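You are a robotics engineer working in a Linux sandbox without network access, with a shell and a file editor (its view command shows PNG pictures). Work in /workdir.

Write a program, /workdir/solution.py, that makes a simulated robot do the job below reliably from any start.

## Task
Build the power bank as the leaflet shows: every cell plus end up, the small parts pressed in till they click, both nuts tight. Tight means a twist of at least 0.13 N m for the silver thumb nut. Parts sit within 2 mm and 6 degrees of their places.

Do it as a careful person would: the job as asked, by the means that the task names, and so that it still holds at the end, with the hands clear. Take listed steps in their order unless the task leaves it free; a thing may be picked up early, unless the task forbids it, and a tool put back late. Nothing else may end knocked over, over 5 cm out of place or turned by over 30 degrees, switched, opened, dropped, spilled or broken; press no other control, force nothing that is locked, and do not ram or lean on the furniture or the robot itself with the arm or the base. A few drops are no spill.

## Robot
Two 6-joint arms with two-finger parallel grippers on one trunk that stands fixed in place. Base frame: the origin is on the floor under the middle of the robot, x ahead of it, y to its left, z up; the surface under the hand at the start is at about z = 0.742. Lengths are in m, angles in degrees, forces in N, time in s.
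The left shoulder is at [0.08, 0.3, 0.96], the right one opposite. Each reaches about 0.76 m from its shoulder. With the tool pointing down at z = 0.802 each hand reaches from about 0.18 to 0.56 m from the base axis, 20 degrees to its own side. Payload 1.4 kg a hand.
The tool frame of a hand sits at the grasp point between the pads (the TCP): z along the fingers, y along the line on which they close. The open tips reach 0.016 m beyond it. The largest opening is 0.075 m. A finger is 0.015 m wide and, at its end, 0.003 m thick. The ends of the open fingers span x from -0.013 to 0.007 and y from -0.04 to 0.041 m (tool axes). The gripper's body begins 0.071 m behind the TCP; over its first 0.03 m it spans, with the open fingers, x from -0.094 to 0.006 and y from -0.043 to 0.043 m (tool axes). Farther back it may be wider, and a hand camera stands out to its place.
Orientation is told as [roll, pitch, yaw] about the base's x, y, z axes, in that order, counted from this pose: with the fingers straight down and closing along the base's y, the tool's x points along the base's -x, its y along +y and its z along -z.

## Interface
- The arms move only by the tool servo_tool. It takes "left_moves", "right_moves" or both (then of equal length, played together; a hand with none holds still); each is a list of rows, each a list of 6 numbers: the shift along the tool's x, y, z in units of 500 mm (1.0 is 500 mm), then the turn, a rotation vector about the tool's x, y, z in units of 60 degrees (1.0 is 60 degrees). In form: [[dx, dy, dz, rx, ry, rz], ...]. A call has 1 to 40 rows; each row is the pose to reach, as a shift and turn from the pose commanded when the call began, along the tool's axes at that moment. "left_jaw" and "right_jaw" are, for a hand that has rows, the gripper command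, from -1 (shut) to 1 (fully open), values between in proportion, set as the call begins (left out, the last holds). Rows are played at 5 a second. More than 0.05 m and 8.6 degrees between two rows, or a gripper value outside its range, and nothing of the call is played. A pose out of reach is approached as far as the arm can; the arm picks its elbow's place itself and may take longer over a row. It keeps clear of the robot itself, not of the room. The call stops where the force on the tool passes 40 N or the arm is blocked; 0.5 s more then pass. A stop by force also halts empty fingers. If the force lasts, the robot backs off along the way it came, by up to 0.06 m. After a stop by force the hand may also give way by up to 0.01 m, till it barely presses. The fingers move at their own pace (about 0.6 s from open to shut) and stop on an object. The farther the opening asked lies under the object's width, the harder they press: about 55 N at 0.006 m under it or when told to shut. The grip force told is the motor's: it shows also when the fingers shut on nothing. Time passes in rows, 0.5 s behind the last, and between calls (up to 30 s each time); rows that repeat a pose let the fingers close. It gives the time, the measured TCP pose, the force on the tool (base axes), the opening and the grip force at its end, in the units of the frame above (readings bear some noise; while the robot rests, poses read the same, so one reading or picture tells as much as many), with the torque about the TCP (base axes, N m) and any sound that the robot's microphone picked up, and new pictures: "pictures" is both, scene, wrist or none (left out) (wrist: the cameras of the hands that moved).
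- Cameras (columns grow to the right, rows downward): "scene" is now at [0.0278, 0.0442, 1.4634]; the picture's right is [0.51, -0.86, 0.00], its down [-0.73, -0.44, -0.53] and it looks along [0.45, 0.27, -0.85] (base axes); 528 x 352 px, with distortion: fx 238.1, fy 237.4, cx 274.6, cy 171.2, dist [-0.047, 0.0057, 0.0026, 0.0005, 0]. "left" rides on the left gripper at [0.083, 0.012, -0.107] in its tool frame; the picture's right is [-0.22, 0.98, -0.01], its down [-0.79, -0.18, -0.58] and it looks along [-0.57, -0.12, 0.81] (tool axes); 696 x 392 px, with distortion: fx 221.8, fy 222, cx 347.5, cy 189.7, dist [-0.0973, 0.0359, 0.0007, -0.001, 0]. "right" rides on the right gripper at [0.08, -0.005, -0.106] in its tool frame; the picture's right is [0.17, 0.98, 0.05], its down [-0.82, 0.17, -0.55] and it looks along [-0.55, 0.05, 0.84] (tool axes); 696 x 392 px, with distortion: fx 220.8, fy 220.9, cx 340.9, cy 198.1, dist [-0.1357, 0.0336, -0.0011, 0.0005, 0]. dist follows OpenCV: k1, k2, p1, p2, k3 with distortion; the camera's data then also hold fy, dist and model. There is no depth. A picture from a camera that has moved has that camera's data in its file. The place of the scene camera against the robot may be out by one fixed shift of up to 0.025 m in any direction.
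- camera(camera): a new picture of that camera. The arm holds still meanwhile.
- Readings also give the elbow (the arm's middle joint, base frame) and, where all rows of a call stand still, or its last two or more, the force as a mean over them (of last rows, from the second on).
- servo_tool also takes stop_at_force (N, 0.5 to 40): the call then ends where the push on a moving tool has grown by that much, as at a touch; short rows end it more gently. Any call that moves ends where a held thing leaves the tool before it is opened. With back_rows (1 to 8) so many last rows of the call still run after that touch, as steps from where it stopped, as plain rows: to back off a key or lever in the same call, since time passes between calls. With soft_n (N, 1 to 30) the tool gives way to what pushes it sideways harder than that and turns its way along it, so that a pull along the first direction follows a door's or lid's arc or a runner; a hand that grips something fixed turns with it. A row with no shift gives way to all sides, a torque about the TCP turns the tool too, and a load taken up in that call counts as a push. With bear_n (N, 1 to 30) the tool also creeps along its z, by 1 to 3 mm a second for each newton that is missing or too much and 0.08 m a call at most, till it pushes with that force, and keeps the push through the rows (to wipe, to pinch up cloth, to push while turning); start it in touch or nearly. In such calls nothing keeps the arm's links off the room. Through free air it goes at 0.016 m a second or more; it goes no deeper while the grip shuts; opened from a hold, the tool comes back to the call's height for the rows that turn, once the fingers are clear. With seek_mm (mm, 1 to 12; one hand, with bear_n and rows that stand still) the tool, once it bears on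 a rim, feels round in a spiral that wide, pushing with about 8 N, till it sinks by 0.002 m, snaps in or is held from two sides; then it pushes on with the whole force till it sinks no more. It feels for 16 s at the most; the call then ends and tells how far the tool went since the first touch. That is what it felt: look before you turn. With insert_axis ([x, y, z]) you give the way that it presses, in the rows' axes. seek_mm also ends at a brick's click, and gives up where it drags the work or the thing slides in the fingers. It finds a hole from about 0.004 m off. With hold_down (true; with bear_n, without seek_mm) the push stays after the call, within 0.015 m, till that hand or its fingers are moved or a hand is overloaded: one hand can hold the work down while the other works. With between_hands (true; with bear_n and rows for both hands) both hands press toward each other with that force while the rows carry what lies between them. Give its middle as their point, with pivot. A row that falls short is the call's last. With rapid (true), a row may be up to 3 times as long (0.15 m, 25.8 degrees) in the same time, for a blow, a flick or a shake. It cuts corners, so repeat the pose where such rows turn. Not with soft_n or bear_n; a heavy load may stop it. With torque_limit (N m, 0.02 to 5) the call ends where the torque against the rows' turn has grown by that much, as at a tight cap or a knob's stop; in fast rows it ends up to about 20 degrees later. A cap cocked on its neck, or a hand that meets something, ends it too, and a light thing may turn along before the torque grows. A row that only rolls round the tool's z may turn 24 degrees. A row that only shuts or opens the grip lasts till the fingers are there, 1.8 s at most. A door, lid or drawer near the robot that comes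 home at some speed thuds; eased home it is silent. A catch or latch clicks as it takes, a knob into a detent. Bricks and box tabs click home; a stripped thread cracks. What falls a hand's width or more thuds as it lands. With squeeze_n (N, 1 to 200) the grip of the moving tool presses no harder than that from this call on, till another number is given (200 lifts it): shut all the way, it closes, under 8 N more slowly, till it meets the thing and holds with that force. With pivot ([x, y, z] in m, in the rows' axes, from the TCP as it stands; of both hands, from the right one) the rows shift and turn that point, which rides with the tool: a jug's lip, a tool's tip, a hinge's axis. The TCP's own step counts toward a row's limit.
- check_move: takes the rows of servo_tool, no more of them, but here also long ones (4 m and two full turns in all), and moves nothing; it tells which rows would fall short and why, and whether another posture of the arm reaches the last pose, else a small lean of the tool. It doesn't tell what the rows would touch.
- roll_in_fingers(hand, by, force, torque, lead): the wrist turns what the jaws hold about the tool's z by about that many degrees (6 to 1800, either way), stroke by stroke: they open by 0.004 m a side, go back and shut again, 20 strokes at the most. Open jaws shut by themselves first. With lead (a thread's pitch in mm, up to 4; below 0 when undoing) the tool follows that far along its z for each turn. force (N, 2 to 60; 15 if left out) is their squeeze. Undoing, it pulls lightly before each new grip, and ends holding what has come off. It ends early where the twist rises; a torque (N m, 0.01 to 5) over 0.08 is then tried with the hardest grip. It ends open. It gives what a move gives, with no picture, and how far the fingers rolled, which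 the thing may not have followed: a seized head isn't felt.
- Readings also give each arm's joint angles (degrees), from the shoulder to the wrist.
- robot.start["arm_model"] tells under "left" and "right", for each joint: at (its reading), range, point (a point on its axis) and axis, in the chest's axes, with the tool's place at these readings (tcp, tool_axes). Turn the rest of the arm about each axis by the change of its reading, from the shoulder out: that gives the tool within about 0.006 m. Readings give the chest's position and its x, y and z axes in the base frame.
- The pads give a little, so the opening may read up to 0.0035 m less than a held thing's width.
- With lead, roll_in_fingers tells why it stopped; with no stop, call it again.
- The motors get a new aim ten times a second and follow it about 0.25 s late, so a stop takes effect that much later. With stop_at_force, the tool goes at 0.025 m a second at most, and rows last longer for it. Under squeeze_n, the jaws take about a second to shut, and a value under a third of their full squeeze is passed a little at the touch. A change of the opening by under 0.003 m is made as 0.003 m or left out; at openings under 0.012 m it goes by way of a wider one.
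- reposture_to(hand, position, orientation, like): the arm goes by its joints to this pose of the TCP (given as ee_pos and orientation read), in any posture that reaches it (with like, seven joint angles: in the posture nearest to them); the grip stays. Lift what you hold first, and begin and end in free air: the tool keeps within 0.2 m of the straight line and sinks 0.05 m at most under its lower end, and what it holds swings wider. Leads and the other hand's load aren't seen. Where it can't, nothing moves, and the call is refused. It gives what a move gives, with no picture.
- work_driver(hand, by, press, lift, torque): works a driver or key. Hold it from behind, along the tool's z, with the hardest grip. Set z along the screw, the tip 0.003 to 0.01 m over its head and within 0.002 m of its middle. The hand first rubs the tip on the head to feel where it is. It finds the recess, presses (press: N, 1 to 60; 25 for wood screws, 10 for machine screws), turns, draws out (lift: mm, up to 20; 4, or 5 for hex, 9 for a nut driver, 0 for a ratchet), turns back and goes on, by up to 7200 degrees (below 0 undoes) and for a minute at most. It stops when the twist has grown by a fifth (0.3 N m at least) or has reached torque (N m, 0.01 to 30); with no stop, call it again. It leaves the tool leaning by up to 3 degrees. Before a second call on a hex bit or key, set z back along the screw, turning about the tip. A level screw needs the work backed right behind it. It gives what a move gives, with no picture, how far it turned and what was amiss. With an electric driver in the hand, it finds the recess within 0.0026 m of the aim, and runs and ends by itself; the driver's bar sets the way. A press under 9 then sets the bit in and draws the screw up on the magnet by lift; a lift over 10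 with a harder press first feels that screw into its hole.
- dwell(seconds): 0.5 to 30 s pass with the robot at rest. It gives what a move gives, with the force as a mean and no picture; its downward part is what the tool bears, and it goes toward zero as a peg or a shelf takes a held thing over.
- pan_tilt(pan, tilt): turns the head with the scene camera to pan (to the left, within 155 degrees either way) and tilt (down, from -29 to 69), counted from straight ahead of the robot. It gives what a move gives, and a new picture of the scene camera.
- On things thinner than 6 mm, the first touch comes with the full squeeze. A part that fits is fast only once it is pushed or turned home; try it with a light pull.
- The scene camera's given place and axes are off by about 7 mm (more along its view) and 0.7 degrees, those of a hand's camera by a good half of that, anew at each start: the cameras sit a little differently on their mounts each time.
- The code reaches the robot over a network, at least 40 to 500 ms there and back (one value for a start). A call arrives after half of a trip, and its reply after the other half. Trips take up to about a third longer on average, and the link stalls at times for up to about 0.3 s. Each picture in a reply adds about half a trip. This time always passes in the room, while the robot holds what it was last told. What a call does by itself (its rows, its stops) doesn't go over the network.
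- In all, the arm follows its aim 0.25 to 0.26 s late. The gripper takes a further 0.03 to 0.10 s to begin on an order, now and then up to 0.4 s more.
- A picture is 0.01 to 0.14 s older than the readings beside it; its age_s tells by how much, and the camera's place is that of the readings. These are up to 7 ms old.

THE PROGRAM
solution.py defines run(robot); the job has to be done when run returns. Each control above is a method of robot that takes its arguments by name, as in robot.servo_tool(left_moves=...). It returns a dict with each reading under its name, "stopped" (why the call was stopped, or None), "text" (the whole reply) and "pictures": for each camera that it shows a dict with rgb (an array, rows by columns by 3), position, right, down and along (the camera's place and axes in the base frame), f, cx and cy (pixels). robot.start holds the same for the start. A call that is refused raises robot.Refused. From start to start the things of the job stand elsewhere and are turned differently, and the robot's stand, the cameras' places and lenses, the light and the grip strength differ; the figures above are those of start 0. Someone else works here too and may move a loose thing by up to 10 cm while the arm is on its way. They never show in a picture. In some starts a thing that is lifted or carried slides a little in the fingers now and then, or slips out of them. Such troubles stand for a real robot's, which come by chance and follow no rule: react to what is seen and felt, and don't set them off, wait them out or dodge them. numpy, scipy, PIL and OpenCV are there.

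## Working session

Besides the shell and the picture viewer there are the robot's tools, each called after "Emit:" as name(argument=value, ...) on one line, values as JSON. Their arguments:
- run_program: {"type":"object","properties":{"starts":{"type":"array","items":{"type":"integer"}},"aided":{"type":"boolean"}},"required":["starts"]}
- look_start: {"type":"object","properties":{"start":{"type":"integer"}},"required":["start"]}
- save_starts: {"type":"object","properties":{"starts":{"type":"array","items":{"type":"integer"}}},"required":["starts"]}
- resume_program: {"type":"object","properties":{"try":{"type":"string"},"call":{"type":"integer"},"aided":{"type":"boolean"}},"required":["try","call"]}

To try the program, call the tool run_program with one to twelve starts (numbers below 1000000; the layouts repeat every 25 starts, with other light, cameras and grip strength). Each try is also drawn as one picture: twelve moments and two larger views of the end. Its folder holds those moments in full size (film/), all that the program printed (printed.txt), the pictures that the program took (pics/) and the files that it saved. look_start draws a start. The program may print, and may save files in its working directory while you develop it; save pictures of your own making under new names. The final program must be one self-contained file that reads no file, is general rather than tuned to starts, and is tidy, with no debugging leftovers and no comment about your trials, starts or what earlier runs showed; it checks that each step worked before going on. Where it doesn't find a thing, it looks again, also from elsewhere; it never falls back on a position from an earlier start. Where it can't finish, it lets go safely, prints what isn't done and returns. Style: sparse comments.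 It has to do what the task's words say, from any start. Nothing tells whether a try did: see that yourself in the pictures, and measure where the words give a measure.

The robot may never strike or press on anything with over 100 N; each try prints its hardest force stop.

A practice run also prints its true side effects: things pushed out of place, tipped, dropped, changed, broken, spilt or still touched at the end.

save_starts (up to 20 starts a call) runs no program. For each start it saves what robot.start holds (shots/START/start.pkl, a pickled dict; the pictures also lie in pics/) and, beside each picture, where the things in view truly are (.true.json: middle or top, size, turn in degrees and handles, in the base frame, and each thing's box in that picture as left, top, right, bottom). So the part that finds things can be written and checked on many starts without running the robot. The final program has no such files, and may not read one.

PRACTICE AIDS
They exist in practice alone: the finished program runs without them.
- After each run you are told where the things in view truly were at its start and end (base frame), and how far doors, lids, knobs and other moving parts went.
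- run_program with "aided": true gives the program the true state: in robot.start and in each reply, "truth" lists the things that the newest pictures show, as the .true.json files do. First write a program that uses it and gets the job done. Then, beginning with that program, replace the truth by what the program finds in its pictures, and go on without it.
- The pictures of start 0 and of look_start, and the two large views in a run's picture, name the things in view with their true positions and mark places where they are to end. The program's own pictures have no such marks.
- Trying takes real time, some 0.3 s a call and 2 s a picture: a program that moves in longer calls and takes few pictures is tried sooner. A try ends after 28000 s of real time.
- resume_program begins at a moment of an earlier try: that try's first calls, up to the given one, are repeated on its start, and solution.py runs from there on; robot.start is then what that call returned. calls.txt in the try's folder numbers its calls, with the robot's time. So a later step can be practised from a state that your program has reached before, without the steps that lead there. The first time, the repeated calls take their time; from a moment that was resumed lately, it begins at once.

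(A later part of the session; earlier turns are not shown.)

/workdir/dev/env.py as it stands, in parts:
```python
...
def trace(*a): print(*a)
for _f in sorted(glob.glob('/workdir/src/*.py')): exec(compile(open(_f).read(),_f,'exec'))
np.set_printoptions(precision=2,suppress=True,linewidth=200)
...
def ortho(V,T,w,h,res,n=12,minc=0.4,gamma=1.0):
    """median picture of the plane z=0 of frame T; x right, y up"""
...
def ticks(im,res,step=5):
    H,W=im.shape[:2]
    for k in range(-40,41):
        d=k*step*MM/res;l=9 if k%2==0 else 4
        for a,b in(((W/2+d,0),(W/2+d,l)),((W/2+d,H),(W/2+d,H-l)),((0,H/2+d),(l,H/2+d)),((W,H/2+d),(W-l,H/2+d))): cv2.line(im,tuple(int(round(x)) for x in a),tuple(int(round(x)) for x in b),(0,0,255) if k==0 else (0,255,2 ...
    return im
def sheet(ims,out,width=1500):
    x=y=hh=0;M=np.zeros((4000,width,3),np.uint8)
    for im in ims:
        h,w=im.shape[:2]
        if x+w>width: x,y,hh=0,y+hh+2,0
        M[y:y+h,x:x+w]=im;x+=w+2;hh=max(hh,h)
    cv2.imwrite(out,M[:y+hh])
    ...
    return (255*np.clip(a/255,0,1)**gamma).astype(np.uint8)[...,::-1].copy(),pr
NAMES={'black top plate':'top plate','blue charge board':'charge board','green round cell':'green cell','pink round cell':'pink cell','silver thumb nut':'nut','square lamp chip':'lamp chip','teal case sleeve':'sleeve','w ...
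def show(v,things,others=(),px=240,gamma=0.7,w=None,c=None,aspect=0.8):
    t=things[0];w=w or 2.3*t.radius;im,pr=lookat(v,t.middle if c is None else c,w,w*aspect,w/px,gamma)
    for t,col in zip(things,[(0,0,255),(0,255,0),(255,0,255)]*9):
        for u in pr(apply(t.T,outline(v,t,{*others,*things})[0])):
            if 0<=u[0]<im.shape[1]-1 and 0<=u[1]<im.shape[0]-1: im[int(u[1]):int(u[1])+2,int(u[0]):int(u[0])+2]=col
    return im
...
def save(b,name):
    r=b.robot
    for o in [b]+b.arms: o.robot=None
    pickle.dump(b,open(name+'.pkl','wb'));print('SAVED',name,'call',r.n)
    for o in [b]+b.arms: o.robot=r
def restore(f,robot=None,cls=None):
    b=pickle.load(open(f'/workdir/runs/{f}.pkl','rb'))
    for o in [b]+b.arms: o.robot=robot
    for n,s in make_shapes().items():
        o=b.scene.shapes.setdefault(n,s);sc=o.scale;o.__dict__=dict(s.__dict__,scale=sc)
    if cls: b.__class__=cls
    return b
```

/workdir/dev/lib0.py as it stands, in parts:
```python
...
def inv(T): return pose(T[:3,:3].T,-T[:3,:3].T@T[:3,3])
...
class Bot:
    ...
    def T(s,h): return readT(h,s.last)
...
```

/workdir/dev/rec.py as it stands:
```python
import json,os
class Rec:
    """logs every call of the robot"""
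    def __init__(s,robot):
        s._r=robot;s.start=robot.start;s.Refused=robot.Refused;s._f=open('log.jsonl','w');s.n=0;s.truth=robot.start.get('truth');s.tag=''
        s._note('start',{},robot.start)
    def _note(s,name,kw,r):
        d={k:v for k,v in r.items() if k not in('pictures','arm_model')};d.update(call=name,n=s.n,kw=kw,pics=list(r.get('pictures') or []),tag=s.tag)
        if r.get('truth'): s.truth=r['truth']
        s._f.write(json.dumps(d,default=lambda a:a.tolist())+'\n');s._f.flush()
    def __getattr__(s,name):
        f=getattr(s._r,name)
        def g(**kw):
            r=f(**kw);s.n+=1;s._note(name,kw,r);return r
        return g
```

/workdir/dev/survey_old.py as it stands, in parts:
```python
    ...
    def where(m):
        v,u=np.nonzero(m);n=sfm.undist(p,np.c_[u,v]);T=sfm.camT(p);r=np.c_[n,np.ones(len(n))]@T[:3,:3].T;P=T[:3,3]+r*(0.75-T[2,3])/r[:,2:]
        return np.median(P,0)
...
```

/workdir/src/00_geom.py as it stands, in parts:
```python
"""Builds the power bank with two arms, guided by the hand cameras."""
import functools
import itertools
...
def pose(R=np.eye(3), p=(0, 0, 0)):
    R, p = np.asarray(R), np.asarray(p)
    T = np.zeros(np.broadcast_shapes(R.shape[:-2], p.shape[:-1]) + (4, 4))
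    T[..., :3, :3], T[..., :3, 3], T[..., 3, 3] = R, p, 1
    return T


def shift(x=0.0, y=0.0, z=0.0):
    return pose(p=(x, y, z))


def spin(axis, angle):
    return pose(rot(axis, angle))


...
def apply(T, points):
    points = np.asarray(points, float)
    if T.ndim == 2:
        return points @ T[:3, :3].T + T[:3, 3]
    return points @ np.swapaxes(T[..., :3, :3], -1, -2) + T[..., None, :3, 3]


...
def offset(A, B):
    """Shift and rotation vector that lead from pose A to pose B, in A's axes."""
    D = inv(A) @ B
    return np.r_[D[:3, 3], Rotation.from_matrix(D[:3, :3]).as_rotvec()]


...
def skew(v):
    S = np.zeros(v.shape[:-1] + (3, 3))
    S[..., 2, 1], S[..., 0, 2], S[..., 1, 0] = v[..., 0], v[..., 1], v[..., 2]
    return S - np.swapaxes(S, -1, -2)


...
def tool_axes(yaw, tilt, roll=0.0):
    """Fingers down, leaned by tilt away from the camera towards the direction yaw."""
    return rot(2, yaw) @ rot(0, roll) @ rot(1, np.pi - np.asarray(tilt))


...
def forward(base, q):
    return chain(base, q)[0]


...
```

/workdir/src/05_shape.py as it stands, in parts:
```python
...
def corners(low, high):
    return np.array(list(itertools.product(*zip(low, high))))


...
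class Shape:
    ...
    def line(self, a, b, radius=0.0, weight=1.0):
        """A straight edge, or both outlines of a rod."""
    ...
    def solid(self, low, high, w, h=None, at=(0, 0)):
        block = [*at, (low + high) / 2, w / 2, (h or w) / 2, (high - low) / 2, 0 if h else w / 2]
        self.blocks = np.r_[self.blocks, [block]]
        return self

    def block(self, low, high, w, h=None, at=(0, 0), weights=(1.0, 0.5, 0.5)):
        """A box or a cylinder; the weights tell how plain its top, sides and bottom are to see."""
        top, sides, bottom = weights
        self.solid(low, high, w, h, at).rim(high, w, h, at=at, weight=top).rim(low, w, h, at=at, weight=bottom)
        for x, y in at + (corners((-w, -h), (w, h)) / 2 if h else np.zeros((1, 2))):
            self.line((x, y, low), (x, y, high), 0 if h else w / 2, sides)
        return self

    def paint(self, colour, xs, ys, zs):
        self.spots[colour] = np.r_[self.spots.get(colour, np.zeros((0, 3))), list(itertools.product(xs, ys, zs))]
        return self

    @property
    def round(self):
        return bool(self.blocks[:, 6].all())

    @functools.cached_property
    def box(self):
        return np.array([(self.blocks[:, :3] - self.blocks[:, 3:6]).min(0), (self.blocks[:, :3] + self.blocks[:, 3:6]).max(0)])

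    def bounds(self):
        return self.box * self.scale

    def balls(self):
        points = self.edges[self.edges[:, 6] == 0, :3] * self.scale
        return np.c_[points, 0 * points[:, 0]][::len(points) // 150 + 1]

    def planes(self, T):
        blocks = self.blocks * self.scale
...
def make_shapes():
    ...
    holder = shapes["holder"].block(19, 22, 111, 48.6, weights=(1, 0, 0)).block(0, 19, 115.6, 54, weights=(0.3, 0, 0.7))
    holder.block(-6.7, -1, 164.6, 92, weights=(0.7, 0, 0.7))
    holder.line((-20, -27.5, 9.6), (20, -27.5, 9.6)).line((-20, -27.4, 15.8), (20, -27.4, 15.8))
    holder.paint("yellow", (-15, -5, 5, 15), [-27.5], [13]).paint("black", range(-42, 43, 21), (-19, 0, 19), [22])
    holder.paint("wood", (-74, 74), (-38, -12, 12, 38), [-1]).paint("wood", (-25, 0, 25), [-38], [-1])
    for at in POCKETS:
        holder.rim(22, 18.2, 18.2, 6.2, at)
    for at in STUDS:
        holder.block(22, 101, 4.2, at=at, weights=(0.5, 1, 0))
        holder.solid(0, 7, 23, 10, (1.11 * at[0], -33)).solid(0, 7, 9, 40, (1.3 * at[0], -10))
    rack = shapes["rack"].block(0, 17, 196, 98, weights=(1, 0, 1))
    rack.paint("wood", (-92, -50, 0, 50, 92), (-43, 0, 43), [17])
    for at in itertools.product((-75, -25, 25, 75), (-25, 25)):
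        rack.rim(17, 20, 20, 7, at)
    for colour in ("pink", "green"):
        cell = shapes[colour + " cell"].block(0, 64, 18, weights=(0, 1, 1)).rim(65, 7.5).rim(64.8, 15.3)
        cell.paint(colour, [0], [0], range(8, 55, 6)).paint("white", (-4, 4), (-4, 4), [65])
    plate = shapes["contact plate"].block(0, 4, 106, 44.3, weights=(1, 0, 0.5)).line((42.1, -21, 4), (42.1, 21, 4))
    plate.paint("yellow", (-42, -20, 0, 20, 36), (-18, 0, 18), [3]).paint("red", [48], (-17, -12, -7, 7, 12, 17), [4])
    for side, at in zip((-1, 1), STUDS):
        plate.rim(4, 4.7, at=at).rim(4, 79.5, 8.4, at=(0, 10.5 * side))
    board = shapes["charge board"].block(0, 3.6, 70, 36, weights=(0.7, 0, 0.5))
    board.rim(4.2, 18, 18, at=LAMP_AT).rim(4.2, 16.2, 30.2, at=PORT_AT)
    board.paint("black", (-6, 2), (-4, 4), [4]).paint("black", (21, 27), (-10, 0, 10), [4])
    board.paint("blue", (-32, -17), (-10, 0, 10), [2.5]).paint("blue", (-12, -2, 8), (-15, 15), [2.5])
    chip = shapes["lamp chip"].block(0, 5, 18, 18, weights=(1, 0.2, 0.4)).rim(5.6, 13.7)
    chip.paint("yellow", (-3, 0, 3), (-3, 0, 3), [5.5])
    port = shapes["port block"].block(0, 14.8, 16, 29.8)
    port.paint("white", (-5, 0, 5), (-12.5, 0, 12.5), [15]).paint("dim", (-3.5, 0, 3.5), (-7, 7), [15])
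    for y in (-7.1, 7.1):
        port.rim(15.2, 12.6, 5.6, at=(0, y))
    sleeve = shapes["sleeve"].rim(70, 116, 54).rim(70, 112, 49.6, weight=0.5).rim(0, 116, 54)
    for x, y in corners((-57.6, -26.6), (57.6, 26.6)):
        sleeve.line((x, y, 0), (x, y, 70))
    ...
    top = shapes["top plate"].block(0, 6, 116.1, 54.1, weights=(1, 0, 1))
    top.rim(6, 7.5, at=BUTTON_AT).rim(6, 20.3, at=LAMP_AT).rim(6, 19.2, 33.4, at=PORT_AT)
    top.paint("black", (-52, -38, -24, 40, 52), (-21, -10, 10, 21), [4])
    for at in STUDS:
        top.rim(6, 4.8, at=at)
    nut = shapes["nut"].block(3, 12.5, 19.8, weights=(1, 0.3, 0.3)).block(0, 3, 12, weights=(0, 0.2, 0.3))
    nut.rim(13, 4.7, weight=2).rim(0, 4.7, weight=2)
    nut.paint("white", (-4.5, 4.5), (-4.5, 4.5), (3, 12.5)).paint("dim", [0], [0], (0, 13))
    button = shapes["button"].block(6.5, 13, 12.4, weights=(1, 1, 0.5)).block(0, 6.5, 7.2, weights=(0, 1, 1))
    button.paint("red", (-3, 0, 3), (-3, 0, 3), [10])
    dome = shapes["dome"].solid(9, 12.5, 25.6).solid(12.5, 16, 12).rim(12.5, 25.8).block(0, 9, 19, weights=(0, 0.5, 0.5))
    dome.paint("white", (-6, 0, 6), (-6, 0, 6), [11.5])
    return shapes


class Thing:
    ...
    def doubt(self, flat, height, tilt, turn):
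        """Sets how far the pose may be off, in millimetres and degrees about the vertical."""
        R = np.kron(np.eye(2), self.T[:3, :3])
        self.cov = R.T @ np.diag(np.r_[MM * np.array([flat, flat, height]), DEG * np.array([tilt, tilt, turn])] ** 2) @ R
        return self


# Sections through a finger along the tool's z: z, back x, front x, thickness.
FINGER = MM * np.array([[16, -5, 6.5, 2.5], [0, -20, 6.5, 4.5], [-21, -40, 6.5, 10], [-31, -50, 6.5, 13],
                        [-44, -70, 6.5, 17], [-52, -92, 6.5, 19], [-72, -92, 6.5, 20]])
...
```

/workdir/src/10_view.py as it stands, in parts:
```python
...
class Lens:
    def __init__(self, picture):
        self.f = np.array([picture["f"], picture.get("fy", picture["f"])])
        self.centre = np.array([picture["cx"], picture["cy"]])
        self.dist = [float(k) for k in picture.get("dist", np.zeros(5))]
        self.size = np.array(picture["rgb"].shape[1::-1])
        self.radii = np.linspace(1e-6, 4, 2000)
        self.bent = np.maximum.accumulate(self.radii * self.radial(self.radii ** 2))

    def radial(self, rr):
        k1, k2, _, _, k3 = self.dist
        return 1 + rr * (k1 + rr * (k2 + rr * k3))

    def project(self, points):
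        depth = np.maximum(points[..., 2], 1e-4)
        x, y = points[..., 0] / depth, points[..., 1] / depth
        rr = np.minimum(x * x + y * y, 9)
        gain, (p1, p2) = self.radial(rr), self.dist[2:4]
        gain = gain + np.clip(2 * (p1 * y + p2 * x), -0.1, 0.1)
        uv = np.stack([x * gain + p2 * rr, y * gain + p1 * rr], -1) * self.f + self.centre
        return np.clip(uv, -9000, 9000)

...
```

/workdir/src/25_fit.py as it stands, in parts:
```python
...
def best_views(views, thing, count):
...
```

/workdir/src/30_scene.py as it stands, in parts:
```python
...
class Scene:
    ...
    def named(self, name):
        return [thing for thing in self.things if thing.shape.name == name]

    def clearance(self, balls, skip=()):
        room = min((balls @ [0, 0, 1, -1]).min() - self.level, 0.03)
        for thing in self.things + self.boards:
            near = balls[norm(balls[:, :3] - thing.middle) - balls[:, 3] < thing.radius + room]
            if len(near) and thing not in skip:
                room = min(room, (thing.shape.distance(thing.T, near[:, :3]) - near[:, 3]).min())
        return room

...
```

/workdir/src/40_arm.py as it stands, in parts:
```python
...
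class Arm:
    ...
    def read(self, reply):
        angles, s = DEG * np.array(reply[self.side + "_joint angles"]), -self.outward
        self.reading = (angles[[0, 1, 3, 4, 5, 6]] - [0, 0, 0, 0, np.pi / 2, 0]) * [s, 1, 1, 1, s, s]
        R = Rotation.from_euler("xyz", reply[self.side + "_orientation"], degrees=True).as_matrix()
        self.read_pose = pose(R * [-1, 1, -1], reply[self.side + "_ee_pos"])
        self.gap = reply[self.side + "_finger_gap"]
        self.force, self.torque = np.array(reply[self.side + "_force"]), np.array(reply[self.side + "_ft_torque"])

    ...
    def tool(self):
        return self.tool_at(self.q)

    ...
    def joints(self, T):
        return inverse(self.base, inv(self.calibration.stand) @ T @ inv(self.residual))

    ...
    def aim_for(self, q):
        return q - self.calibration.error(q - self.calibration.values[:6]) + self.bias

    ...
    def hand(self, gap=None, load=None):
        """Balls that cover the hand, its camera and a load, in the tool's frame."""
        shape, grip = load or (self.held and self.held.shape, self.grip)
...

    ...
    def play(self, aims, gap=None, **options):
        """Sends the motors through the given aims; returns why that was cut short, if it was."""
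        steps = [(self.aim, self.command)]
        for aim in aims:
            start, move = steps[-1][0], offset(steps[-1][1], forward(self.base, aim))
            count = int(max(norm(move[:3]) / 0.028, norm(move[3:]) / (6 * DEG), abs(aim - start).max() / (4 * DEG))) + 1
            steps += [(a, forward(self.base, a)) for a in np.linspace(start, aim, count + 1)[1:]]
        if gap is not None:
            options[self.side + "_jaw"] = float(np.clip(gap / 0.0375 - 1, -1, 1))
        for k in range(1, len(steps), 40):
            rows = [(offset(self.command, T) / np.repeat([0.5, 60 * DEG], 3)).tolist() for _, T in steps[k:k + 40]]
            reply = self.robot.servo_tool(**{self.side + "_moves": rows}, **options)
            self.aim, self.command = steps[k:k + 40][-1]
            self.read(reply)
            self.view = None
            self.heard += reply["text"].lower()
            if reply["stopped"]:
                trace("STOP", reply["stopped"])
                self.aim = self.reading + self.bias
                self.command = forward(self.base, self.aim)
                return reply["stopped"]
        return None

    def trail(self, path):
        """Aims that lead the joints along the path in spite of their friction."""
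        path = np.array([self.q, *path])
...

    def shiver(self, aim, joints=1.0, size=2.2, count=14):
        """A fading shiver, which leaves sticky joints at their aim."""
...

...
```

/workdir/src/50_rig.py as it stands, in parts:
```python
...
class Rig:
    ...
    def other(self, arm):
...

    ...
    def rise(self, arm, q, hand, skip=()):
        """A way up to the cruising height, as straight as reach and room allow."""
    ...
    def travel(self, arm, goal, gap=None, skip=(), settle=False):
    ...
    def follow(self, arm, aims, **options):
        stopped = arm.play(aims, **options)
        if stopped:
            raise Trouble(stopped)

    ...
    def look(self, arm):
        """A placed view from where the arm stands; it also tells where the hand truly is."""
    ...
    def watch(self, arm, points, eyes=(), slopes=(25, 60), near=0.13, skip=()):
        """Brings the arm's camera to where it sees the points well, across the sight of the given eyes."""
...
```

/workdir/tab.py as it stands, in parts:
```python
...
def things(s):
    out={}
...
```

View /workdir/v/a.png

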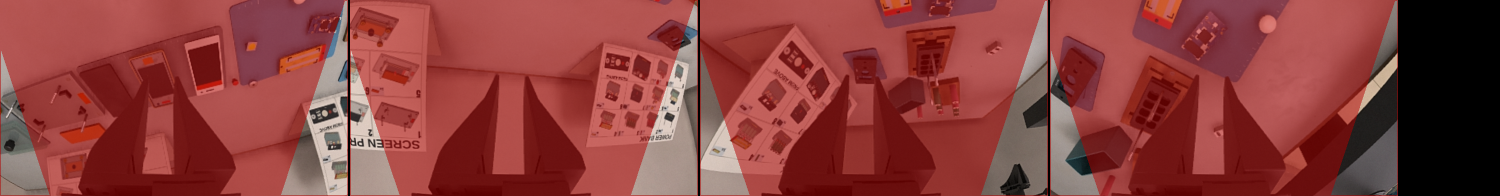

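```bash
cd /workdir && cat > dev/ed.py <<'E'
import glob
def sub(a,b,n=1):
    hits=[f for f in sorted(glob.glob('/workdir/src/*.py')) if a in open(f).read()]
    c=sum(open(f).read().count(a) for f in hits)
    if c!=n and n: print('!! FOUND',c,'of',a[:70].replace('\n','|'));return
    for f in hits: s=open(f).read();open(f,'w').write(s.replace(a,b))
def span(a,b,new):
    """replaces from a up to (not including) b"""
    hits=[f for f in sorted(glob.glob('/workdir/src/*.py')) if a in open(f).read()]
    if len(hits)!=1 or open(hits[0]).read().count(a)!=1: print('!! SPAN',hits,a[:60]);return
    s=open(hits[0]).read();i=s.index(a);j=s.index(b,i+1) if b else len(s);open(hits[0],'w').write(s[:i]+new+s[j:])
E
python - <<'E'
import sys;sys.path.insert(0,'dev')
from ed import *
sub("        self.bent = np.maximum.accumulate(self.radii * self.radial(self.radii ** 2))\n","        self.bent = np.maximum.accumulate(self.radii * self.radial(self.radii ** 2))\n")
sub("rr = np.minimum(x * x + y * y, 9)","rr = np.minimum(x * x + y * y, self.limit)")
sub("    def radial(self, rr):","    @functools.cached_property\n    def limit(self):\n        return min(self.radii[self.bent.argmax()], 3) ** 2\n\n    def radial(self, rr):")
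sub("[[16, -5, 6.5, 2.5]","[[14.2, -6.5, 6.5, 3]")
sub("[0, -20, 6.5, 4.5]","[0, -20, 6.5, 5]")
E
cat > dev/t4.py <<'E'
from env import *
from tab import things
print({t['name']:(np.array(t['size'])*1000).tolist() for t in things(8)})
b=restore('016_start8/s1');sc=b.scene;ims=[]
from collections import defaultdict
D=defaultdict(list)
for t,v in b.O:
    if isinstance(t,Thing): D[t].append(v)
for t,vs in D.items():
    for v in sc.views: v.cov=np.diag(np.repeat([.1*MM,.03*DEG],3)**2)
    fit([t.doubt(2,2,.5,2)],vs+best_views(sc.views,t,6),sc.things,(4,3,2,1.5),True)
    n=t.shape.name;print(n,(t.T[2,3]-sc.level)/MM)
    if n=='holder':
        for v in vs[:2]:
            for at in STUDS: ims.append(show(v,[t],sc.things,120,w=.012,c=apply(t.T,np.r_[at,93]*t.shape.scale),aspect=2.8))
        ims.append(show(vs[2],[t],sc.things,420,w=.07,c=apply(t.T,[.025,0,.02])))
    elif n in('contact plate','charge board'):
        res=.125/740 if n[1]=='o' else .08/740;ims.append(ticks(ortho(vs+sc.views,t.T@shift(z=.0045),res*740,res*(330 if n[1]=='o' else 400),res,2,0.3),res))
        if n[1]=='h': ims.append(show(vs[0],[t],sc.things,560,w=.085,aspect=.55))
    else: ims.append(show(vs[0],[t],sc.things,250,w=.036,aspect=1))
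ims.sort(key=lambda i:-i.shape[1])
sheet(ims,'v/a.png')
E
rm -f v/a.png; python dev/t4.py
```

```text
{'black top plate': [116.0, 54.0, 6.0], 'blue charge board': [70.0, 36.0, 6.0], 'green round cell': [18.0, 18.0, 65.0], 'pink round cell': [18.0, 18.0, 65.0], 'silver thumb nut': [20.0, 20.0, 13.0], 'square lamp chip': [18.0, 18.0, 6.0], 'teal case sleeve': [116.0, 54.0, 70.0], 'white port block': [16.0, 30.0, 15.0], 'yellow contact plate': [106.0, 44.0, 6.0]}
contact plate 11.402668895354573
charge board 9.601183730954865
lamp chip 10.910687471567758
port block -0.33217045188471683
button 1.0553176842409417
dome 0.8285836203488772
holder 8.341229700262298
```

View /workdir/v/a.png

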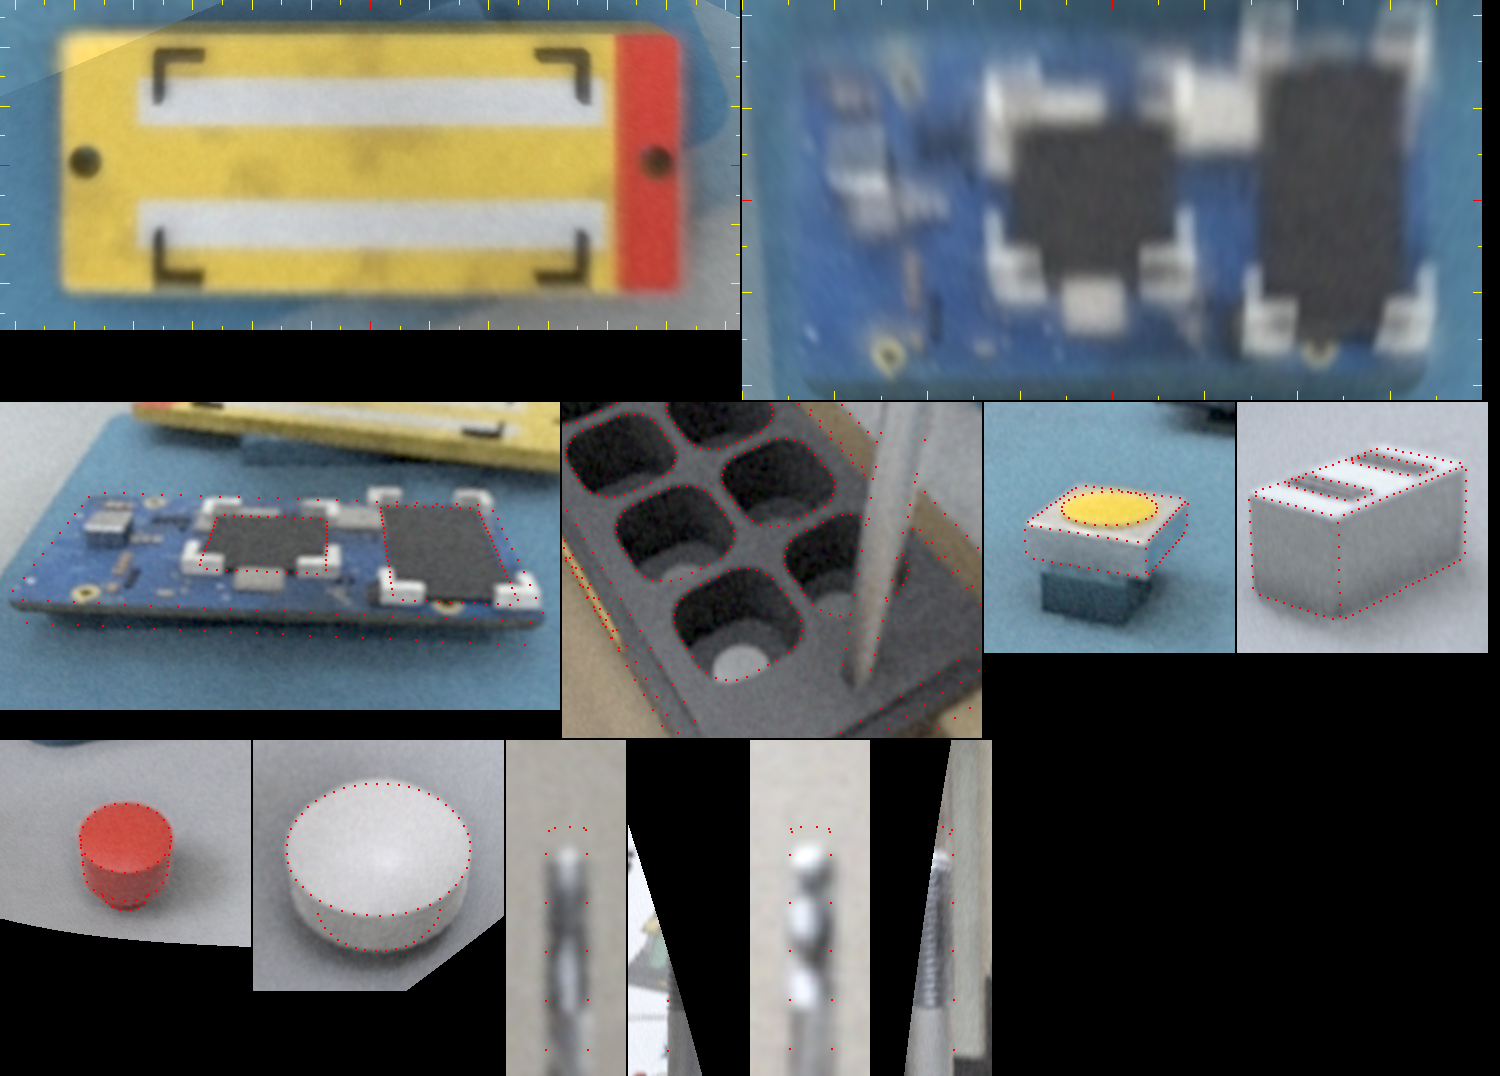

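```bash
cd /workdir && python - <<'E'
import sys;sys.path.insert(0,'dev')
from ed import *
sub("holder.block(22, 101, 4.2, at=at, weights=(0.5, 1, 0))","holder.block(22, 99, 4, at=at, weights=(0, 1, 0))")
sub("plate.rim(4, 4.7, at=at)","plate.rim(4, 5, at=at)")
span('    board = shapes["charge board"]','    chip = shapes','''    board = shapes["charge board"].block(0, 2, 70, 36, weights=(0.7, 0, 0.5)).solid(2, 6, 6, 6, BUTTON_AT)
    board.paint("black", (-6, 2), (-4, 4), [2.4]).paint("black", (21, 27), (-10, 0, 10), [2.4])
    board.paint("blue", (-32, -17), (-10, 10), [2]).paint("blue", (-12, -2, 8), (-15.5, 15.5), [2])
    for at, size in (LAMP_AT, np.array([18, 18])), (PORT_AT, np.array([16, 30])):
        board.rim(2.4, *size, at=at)
        for x, y in corners((-1, -1), (1, 1)):
            a, b = at + (size / 2 + 1.2) * (x, y)
            board.solid(2, 4, 5.5, 1.6, (a - 2 * x, b)).solid(2, 4, 1.6, 5.5, (a, b - 2 * y)).paint("white", [a], [b], [4])
''')
span('    button = shapes["button"]','    return shapes','''    button = shapes["button"].block(6, 14, 12.3, weights=(1, 1, 0.7)).block(0, 6, 7.2, weights=(0, 1, 1))
    button.paint("red", (-3, 0, 3), (-3, 0, 3), [10])
    dome = shapes["dome"].block(6, 13.2, 25.8, weights=(1, 0.3, 0.5)).block(0, 6, 19.4, weights=(0, 0.3, 0.3))
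    dome.solid(13.2, 15.5, 10).paint("white", (-6, 0, 6), (-6, 0, 6), [12])
''')
sub("            self.read(reply)\n            self.view = None\n","            self.read(reply)\n")
sub("        stopped = arm.play(aims, **options)\n","        arm.view = self.other(arm).view = None\n        stopped = arm.play(aims, **options)\n")
E
cat > src/60_grasp.py <<'E'


# ---------------------------------------------------------------- choosing grasps

# Place (x, y), direction and width of each pinch, the heights of the fingertips and of the part there, and a cost.
PINCHES = {
    "pink cell": [(0, 0, 0, 18, 55, 65, 0)],
    "green cell": [(0, 0, 0, 18, 55, 65, 0)],
    "contact plate": [(x, 0, 0, 44, -2.5, 4, abs(x) / 25) for x in (0, -20, 20, -40, 40)],
    "charge board": [(x, 0, 0, 36, -1.5, 2, abs(x) / 25) for x in (0, -16, 16)],
    "lamp chip": [(0, 0, turn, 18, 1.5, 5, 0) for turn in (0, 90)],
    "port block": [(0, 0, 0, 30, 6, 15, 0), (0, 0, 90, 16, 6, 15, 0)],
    "sleeve": [(x, 0, 0, 54, 52, 70, abs(x) / 25) for x in (0, -20, 20, -40, 40)],
    "top plate": [(x, 0, 0, 54, 1, 6, abs(x) / 25) for x in (0, -20, 20, -40, 40)],
    "nut": [(0, 0, 0, 20, 4.5, 13, 0)],
    "button": [(0, 0, 0, 12.3, 7.5, 14, 0)],
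    "dome": [(0, 0, 0, 25.8, 7.5, 13.2, 0)],
}
SYMMETRY = {"lamp chip": 4, "port block": 2, "sleeve": 2}
PAD = MM * np.array([(x, 0, z) for x in np.arange(-9, 6.6, 0.5) for z in np.arange(-5, 14.1, 0.5) if z + abs(x) < 20])
Grasp = collections.namedtuple("Grasp", "T width cost")


def grasps(shape):
    """The poses of a hand that pinches the shape, in the shape's frame."""
    found = []
    for (x, y, turn, width, tip, top, cost), lean in itertools.product(PINCHES[shape.name], range(-45, 71, 5)):
        pad = PAD @ tool_axes(0, lean * DEG).T
        z = tip * shape.scale - pad[:, 2].min()
        touching = pad[(pad[:, 2] + z > 0) & (pad[:, 2] + z < top * shape.scale)]
        T = pose(tool_axes(0, lean * DEG), (-touching[:, 0].mean(), 0, z))
        for angle in range(turn, 360, 15 if shape.round else 180):
            found.append(Grasp(shift(x * shape.scale, y * shape.scale) @ spin(2, angle * DEG) @ T, width * shape.scale,
                               cost + (lean / 50) ** 2))
    return found


def alike(shape, T):
    """All poses in which the shape looks the same."""
    count = 24 if shape.round else SYMMETRY.get(shape.name, 1)
    return T @ spin(2, np.arange(count) * 2 * np.pi / count)


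def strain(arm, tools, lift):
    """A cost that grows as the tool poses, also when lifted, come near the limits of the arm."""
    room = np.minimum(*(arm.room(arm.joints(shift(z=z) @ tools)) for z in (0, lift)))
    return np.where(room > 0, 3 * np.exp(-abs(room) / (7 * DEG)), np.inf)


class Handler(Rig):
    """Picks parts up and steers them to their places."""

    def choose_grasp(self, thing, goal, release, hover, arms=None):
        """The cheapest arm, grasp and goal pose; the hand works between two heights over the goal."""
        shape, rooms, options = thing.shape, {}, []
        candidates, goals = grasps(shape), alike(shape, goal)
        poses = np.array([grasp.T for grasp in candidates])

        def crowding(arm, T, gap):
            key = arm, round(gap, 3), T.round(3).tobytes()
            if key not in rooms:
                rooms[key] = self.clearance(arm, arm.joints(T), arm.hand(gap, (None, None)), [thing])
            return 1.5 * np.exp(-rooms[key] / (4 * MM)) if rooms[key] > -0.2 * MM else np.inf

        for arm in arms or self.arms:
            picking = strain(arm, thing.T @ poses, (20 if "cell" in shape.name else 5) * MM)
            picking += [grasp.cost for grasp in candidates] + 10 * abs((thing.T @ poses)[:, 2, 1])
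            costs = picking + 1.5 * strain(arm, shift(z=release) @ goals[:, None] @ poses, hover - release)
            options += [(costs[i, k], arm, candidates[k], goals[i]) for i, k in np.argwhere(costs < 12)]
        best = np.inf, None, None, None
        for cost, arm, grasp, T in sorted(options, key=lambda option: option[0]):
            if cost > best[0]:
                break
            cost += crowding(arm, thing.T @ grasp.T, grasp.width + 0.013)
            if cost < best[0]:
                cost += crowding(arm, shift(z=release) @ T @ grasp.T, grasp.width + 0.005)
                best = min(best, (cost, arm, grasp, T), key=lambda option: option[0])
        return best

    def settle(self, arm, wanted, good, tries=6):
        """Steers the tool to the pose that wanted() finds in new pictures, till the miss is good enough."""
        aim = arm.aim_for(arm.joints(wanted()))
        for k in range(tries):
            self.follow(arm, arm.shiver(aim))
            goal = wanted()
            trace("   miss", (arm.tool - goal)[:3, 3] / MM, arm.tool[:3, :3] @ offset(goal, arm.tool)[3:] / DEG, round(arm.view.support))
            if good(goal, 1 + 0.25 * k):
                return True
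            aim = aim + (arm.joints(goal) - arm.q) / min(1.2 + 0.6 * k, 2.5)
        return False

    def pick(self, arm, thing, grasp):
        gap = min(grasp.width + 0.014, 0.075)
        above = self.rise(arm, arm.joints(thing.T @ grasp.T), arm.hand(gap), [thing])
        self.travel(arm, above[min(3, len(above) - 1)], gap)
        before = thing.T
        fit([thing.doubt(3, 0.5, 0.5, 3)], [self.look(arm)], self.scene.things)
        trace("  seen", (thing.T - before)[:3, 3] / MM, round(thing.agreement, 2), round(arm.view.support))

        def wanted():
            self.look(arm)
            return thing.T @ grasp.T

        def good(goal, slack):
            return (abs(arm.tool - goal)[:3, 3] < slack * MM * np.array([1.3, 1.3, 0.8])).all()

        self.follow(arm, arm.trail(arm.line(shift(z=3 * MM) @ thing.T @ grasp.T)))
        self.settle(arm, wanted, good)
        self.follow(arm, [arm.aim] * 7, gap=0, squeeze_n=30)
        arm.held, arm.grip = thing, inv(self.look(arm).tool) @ thing.T
        arm.grip = shift(y=(inv(grasp.T) - arm.grip)[1, 3]) @ arm.grip
        trace("  gap", arm.gap / MM, round(grasp.width / MM, 1))
        self.gauge(arm, [], [arm], (0.5, 0.5))

    def gauge(self, arm, seats, arms, slip=(1.5, 2.0)):
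        """Finds the held part and its seats in new pictures."""
        views, held = [self.look(a) for a in arms], arm.held
        R, p = inv(arm.grip)[:3, :3], inv(arm.grip)[:3, 3]
        lever = np.block([[R, skew(p) @ R], [0 * R, R]]) * np.r_[MM * np.array([slip[0], 0.6, slip[0]]), DEG * np.array([0.7, slip[1], 0.7])]
        held.cov, before = lever @ lever.T, [seat.T for seat in seats]
        fit([held] + [seat.doubt(0.7, 0.3, 0.15, 0.7) for seat in seats], views, self.scene.things, loose_views=True)
        trace("   gauge", offset(arm.grip, inv(arm.view.tool) @ held.T) / np.repeat([MM, DEG], 3), round(held.agreement, 2), *[(offset(b, s.T) / np.repeat([MM, DEG], 3), round(float(s.agreement), 2)) for b, s in zip(before, seats)])
        arm.residual = inv(arm.calibration.stand @ forward(arm.base, arm.q)) @ arm.view.tool
        arm.grip = inv(arm.tool) @ held.T
E
cat > solution.py <<'E'
import sys; sys.path.insert(0,'/workdir/dev')
from env import *
import env
from rec import Rec
def run(robot):
    robot=Rec(robot);b=restore('016_start8/s0',robot,Handler);sc=b.scene;H=sc.holder;s=H.shape.scale;ims=[]
    t=sc.named('pink cell')[0];seat=lambda z:H.T@shift(*np.r_[POCKETS[3],z]*s)
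    t0=time.time();c,a,g,T=b.choose_grasp(t,seat(4),.011,.028);print(a.side,c,g.T,time.time()-t0);S=inv(seat(4))@T
    b.pick(a,t,g);o=b.other(a);ims.append(show(a.view,[t],sc.things,300))
    b.travel(a,a.joints(seat(32)@S@inv(a.grip)));v=b.look(a)
    print(b.watch(o,apply(seat(22),corners((-.01,-.01,0),(.01,.01,.02))),[v.eye],skip=[t,H]))
    b.gauge(a,[H],b.arms);ims+=[show(x.view,[t,H],sc.things,450,w=.15) for x in b.arms];save(b,'s1')
    def wanted(): b.gauge(a,[H],b.arms);return seat(25)@S@inv(a.grip)
    b.settle(a,wanted,lambda *x:0,2);env.trace=lambda *x:0;aim=a.aim;hov=wanted()
    for k in range(14):
        T=shift(*RANDOM.normal(0,.8*MM,2),0)@hov;am=aim+a.joints(T)-a.joints(hov)
        b.follow(a,[am-SHOULDER_ONLY*DEG]*3+a.shiver(am));b.look(a);p0=apply(inv(seat(22)),t.T[:3,3])/MM
        dq=a.joints(shift(z=-.009)@T)-a.joints(T)
        b.follow(a,[am+SHOULDER_ONLY*DEG*(.7+.1*i) for i in range(7)]+[am+SHOULDER_ONLY*1.3*DEG+dq*i/4 for i in range(5)]);b.look(a)
        print(p0,apply(inv(seat(22)),t.T[:3,3])/MM,a.force)
    env.trace=print;b.gauge(a,[H],b.arms)
    sheet(ims,'/workdir/v/a.png')
E
rm -f v/a.png
```

```text
(no output)
```

Emit:
resume_program(try="016_start8", call=45, aided=true)

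```text
start 8: the program crashed; ended at 82 s after 0 calls; force stops 0; side effects: none; picture: runs/017_start8/film.png
truly, at the start (base frame, m): pink round cell middle [0.51, 0.075, 0.782], turned -61.0 degrees; pink round cell middle [0.47, 0.046, 0.782], turned 116.0 degrees; pink round cell middle [0.481, 0.116, 0.782], turned -127.0 degrees; pink round cell middle [0.43, 0.017, 0.782], turned 120.0 degrees; green round cell middle [0.551, 0.105, 0.782], turned 103.0 degrees; green round cell middle [0.4, 0.057, 0.782], turned 96.0 degrees; green round cell middle [0.661, 0.178, 0.777], turned -135.0 degrees; green round cell middle [0.441, 0.086, 0.782], turned -55.0 degrees; teal case sleeve middle [0.647, 0.036, 0.78], turned -39.0 degrees; yellow contact plate middle [0.448, -0.35, 0.758], turned 30.0 degrees; black top plate middle [0.598, -0.185, 0.759], turned -141.0 degrees; blue charge board middle [0.4, -0.287, 0.758], turned -132.0 degrees; white port block middle [0.27, -0.231, 0.752], turned 150.0 degrees; square lamp chip middle [0.331, -0.384, 0.758], turned 53.0 degrees; silver thumb nut middle [0.374, 0.0, 0.751], turned 23.0 degrees; silver thumb nut middle [0.391, -0.139, 0.751], turned 63.0 degrees
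truly, at the end (base frame, m): pink round cell middle [0.51, 0.075, 0.782], turned -61.0 degrees; pink round cell middle [0.47, 0.046, 0.782], turned 116.0 degrees; pink round cell middle [0.481, 0.116, 0.782], turned -127.0 degrees; pink round cell middle [0.43, 0.017, 0.782], turned 120.0 degrees; green round cell middle [0.551, 0.105, 0.782], turned 103.0 degrees; green round cell middle [0.4, 0.057, 0.782], turned 96.0 degrees; green round cell middle [0.661, 0.178, 0.777], turned -135.0 degrees; green round cell middle [0.441, 0.086, 0.782], turned -55.0 degrees; teal case sleeve middle [0.647, 0.036, 0.78], turned -39.0 degrees; yellow contact plate middle [0.448, -0.35, 0.758], turned 30.0 degrees; black top plate middle [0.598, -0.185, 0.759], turned -141.0 degrees; blue charge board middle [0.4, -0.287, 0.758], turned -132.0 degrees; white port block middle [0.27, -0.231, 0.752], turned 150.0 degrees; square lamp chip middle [0.331, -0.384, 0.758], turned 53.0 degrees; silver thumb nut middle [0.374, 0.0, 0.751], turned 23.0 degrees; silver thumb nut middle [0.391, -0.139, 0.751], turned 63.0 degrees
Traceback (most recent call last):
  File "solution.py", line 2, in <module>
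    from env import *
  File "/workdir/dev/env.py", line 5, in <module>
    for _f in sorted(glob.glob('/workdir/src/*.py')): exec(compile(open(_f).read(),_f,'exec'))
                                                      ~~~~^^^^^^^^^^^^^^^^^^^^^^^^^^^^^^^^^^^^
  File "/workdir/src/60_grasp.py", line 21, in <module>
    Grasp = collections.namedtuple("Grasp", "T width cost")
            ^^^^^^^^^^^
NameError: name 'collections' is not defined. Did you forget to import 'collections'?
```

```bash
cd /workdir && sed -i 's/^import functools/import collections\nimport functools/' src/00_geom.py && python -m pyflakes --version; python - <<'E'
import sys;sys.path.insert(0,'dev')
from env import *
b=restore('016_start8/s0',None,Handler);sc=b.scene;H=sc.holder;s=H.shape.scale
t=sc.named('pink cell')[0];seat=lambda z:H.T@shift(*np.r_[POCKETS[3],z]*s)
t0=time.time();c,a,g,T=b.choose_grasp(t,seat(4),.011,.028);print(a.side,c,g.T,time.time()-t0)
E
```

```text
right 0.5111008240617031 [[-0.   -1.    0.   -0.  ]
 [-0.97  0.    0.26 -0.  ]
 [-0.26  0.   -0.97  0.07]
 [ 0.    0.    0.    1.  ]] 0.22560596466064453
python3.13: No module named pyflakes
```

Emit:
resume_program(try="016_start8", call=45, aided=true)

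```text
start 8: the program ran to its end; ended at 246 s after 79 calls; force stops 0; side effects: pb cell is still touched; picture: runs/018_start8/film.png
truly, at the start (base frame, m): pink round cell middle [0.51, 0.075, 0.782], turned -61.0 degrees; pink round cell middle [0.47, 0.046, 0.782], turned 116.0 degrees; pink round cell middle [0.481, 0.116, 0.782], turned -127.0 degrees; pink round cell middle [0.43, 0.017, 0.782], turned 120.0 degrees; green round cell middle [0.551, 0.105, 0.782], turned 103.0 degrees; green round cell middle [0.4, 0.057, 0.782], turned 96.0 degrees; green round cell middle [0.661, 0.178, 0.777], turned -135.0 degrees; green round cell middle [0.441, 0.086, 0.782], turned -55.0 degrees; teal case sleeve middle [0.647, 0.036, 0.78], turned -39.0 degrees; yellow contact plate middle [0.448, -0.35, 0.758], turned 30.0 degrees; black top plate middle [0.598, -0.185, 0.759], turned -141.0 degrees; blue charge board middle [0.4, -0.287, 0.758], turned -132.0 degrees; white port block middle [0.27, -0.231, 0.752], turned 150.0 degrees; square lamp chip middle [0.331, -0.384, 0.758], turned 53.0 degrees; silver thumb nut middle [0.374, 0.0, 0.751], turned 23.0 degrees; silver thumb nut middle [0.391, -0.139, 0.751], turned 63.0 degrees
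truly, at the end (base frame, m): pink round cell middle [0.51, 0.075, 0.782], turned -61.0 degrees; pink round cell middle [0.47, 0.046, 0.782], turned 116.0 degrees; pink round cell middle [0.481, 0.116, 0.782], turned -127.0 degrees; pink round cell middle [0.47, -0.169, 0.802], turned 52.0 degrees; green round cell middle [0.551, 0.105, 0.782], turned 103.0 degrees; green round cell middle [0.4, 0.057, 0.782], turned 96.0 degrees; green round cell middle [0.661, 0.178, 0.777], turned -135.0 degrees; green round cell middle [0.441, 0.086, 0.782], turned -55.0 degrees; teal case sleeve middle [0.647, 0.036, 0.78], turned -39.0 degrees; yellow contact plate middle [0.448, -0.35, 0.758], turned 30.0 degrees; black top plate middle [0.598, -0.185, 0.759], turned -141.0 degrees; blue charge board middle [0.4, -0.287, 0.758], turned -132.0 degrees; white port block middle [0.27, -0.231, 0.752], turned 150.0 degrees; square lamp chip middle [0.331, -0.384, 0.758], turned 53.0 degrees; silver thumb nut middle [0.374, 0.0, 0.751], turned 23.0 degrees; silver thumb nut middle [0.391, -0.139, 0.751], turned 63.0 degrees
right 0.5111008240617031 [[-0.   -1.    0.   -0.  ]
 [-0.97  0.    0.26 -0.  ]
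 [-0.26  0.   -0.97  0.07]
 [ 0.    0.    0.    1.  ]] 0.25739502906799316
  seen [-0.54  0.46  0.14] 0.74 15
   miss [-0.19 -0.93  0.17] [-0.21  0.06  0.05] 12
  gap 16.799999999999997 17.8
   gauge [-0.55  0.12  0.79  0.13  0.47  0.01] 0.53
True
   gauge [ 0.4  -2.39 -0.02 -1.82 -0.94  0.15] 0.89 (array([ 0.22, -0.14,  0.44,  0.12,  0.07, -0.09]), 0.9)
SAVED s1 call 16
   gauge [ 0.02 -0.02 -0.02 -0.   -0.16  0.1 ] 0.89 (array([ 0.01, -0.02,  0.05,  0.04,  0.05, -0.  ]), 0.9)
   gauge [ 0.11  0.41  0.22  0.21 -0.3   0.1 ] 0.81 (array([-0.08, -0.08, -0.03,  0.12,  0.  ,  0.  ]), 0.88)
   miss [-1.48  1.27 -1.1 ] [-0.34  0.09  0.11] 254
   gauge [-0.19  0.17 -0.16  0.24  0.23  0.05] 0.81 (array([ 0.02,  0.07,  0.03,  0.05, -0.06, -0.05]), 0.9)
   miss [-0.67 -1.28 -0.59] [ 0.35 -0.01  0.1 ] 254
[ 0.05 -1.06  2.06] [ 1.49 -2.    0.04] [-0.7  0.3  3.6]
[0.52 0.83 3.18] [ 0.09  0.71 -3.95] [0.1 0.  1.1]
[ 1.36 -1.09  3.26] [ 2.51 -1.96  0.29] [-0.7 -0.4  3.8]
[1.4  0.05 2.85] [ 1.88 -0.63  0.15] [-1.  -0.3  4.1]
[-2.12 -0.33  2.36] [-1.34  0.33 -3.58] [-0.5  0.9  1.9]
[-0.87  1.39  2.6 ] [-0.54  0.85 -5.97] [0.9 0.3 0.4]
[2.81 1.19 2.51] [3.58 0.63 0.24] [-1.5 -0.8  3.7]
[-1.3   0.95  1.73] [-0.94  0.35 -5.65] [ 0.7 -1.2  1.1]
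[0.69 0.02 1.8 ] [ 2.18 -1.13 -0.  ] [-0.4 -0.4  3.5]
[ 0.27 -0.19  3.21] [-0.98  0.46 -6.75] [ 0.1 -0.3  0. ]
[0.65 0.91 4.5 ] [-0.68  1.25 -6.05] [3.5 0.4 1.2]
[2.83 0.19 3.8 ] [-0.49  1.4  -6.16] [ 0.2 -0.7  1. ]
[0.07 1.95 3.28] [-0.49  1.32 -4.49] [-1.5 -0.5  0.4]
[ 1.1  -0.4   1.68] [-0.48  0.81 -4.52] [ 0.9 -0.7  1.7]
   gauge [-0.37 -1.35 -0.22 -1.55  0.35  0.04] 0.7 (array([ 0.08,  0.01,  0.01, -0.12,  0.  ,  0.04]), 0.91)
```

View /workdir/v/a.png

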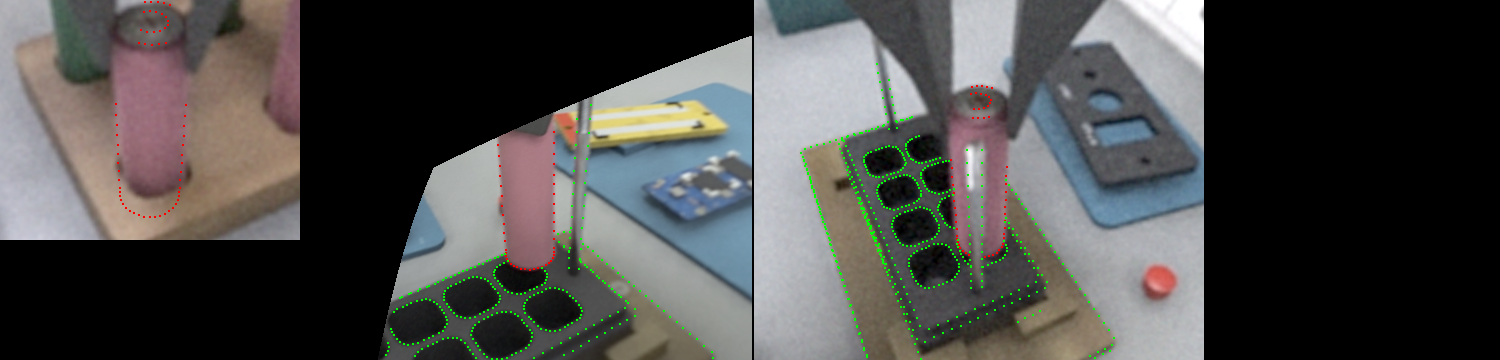

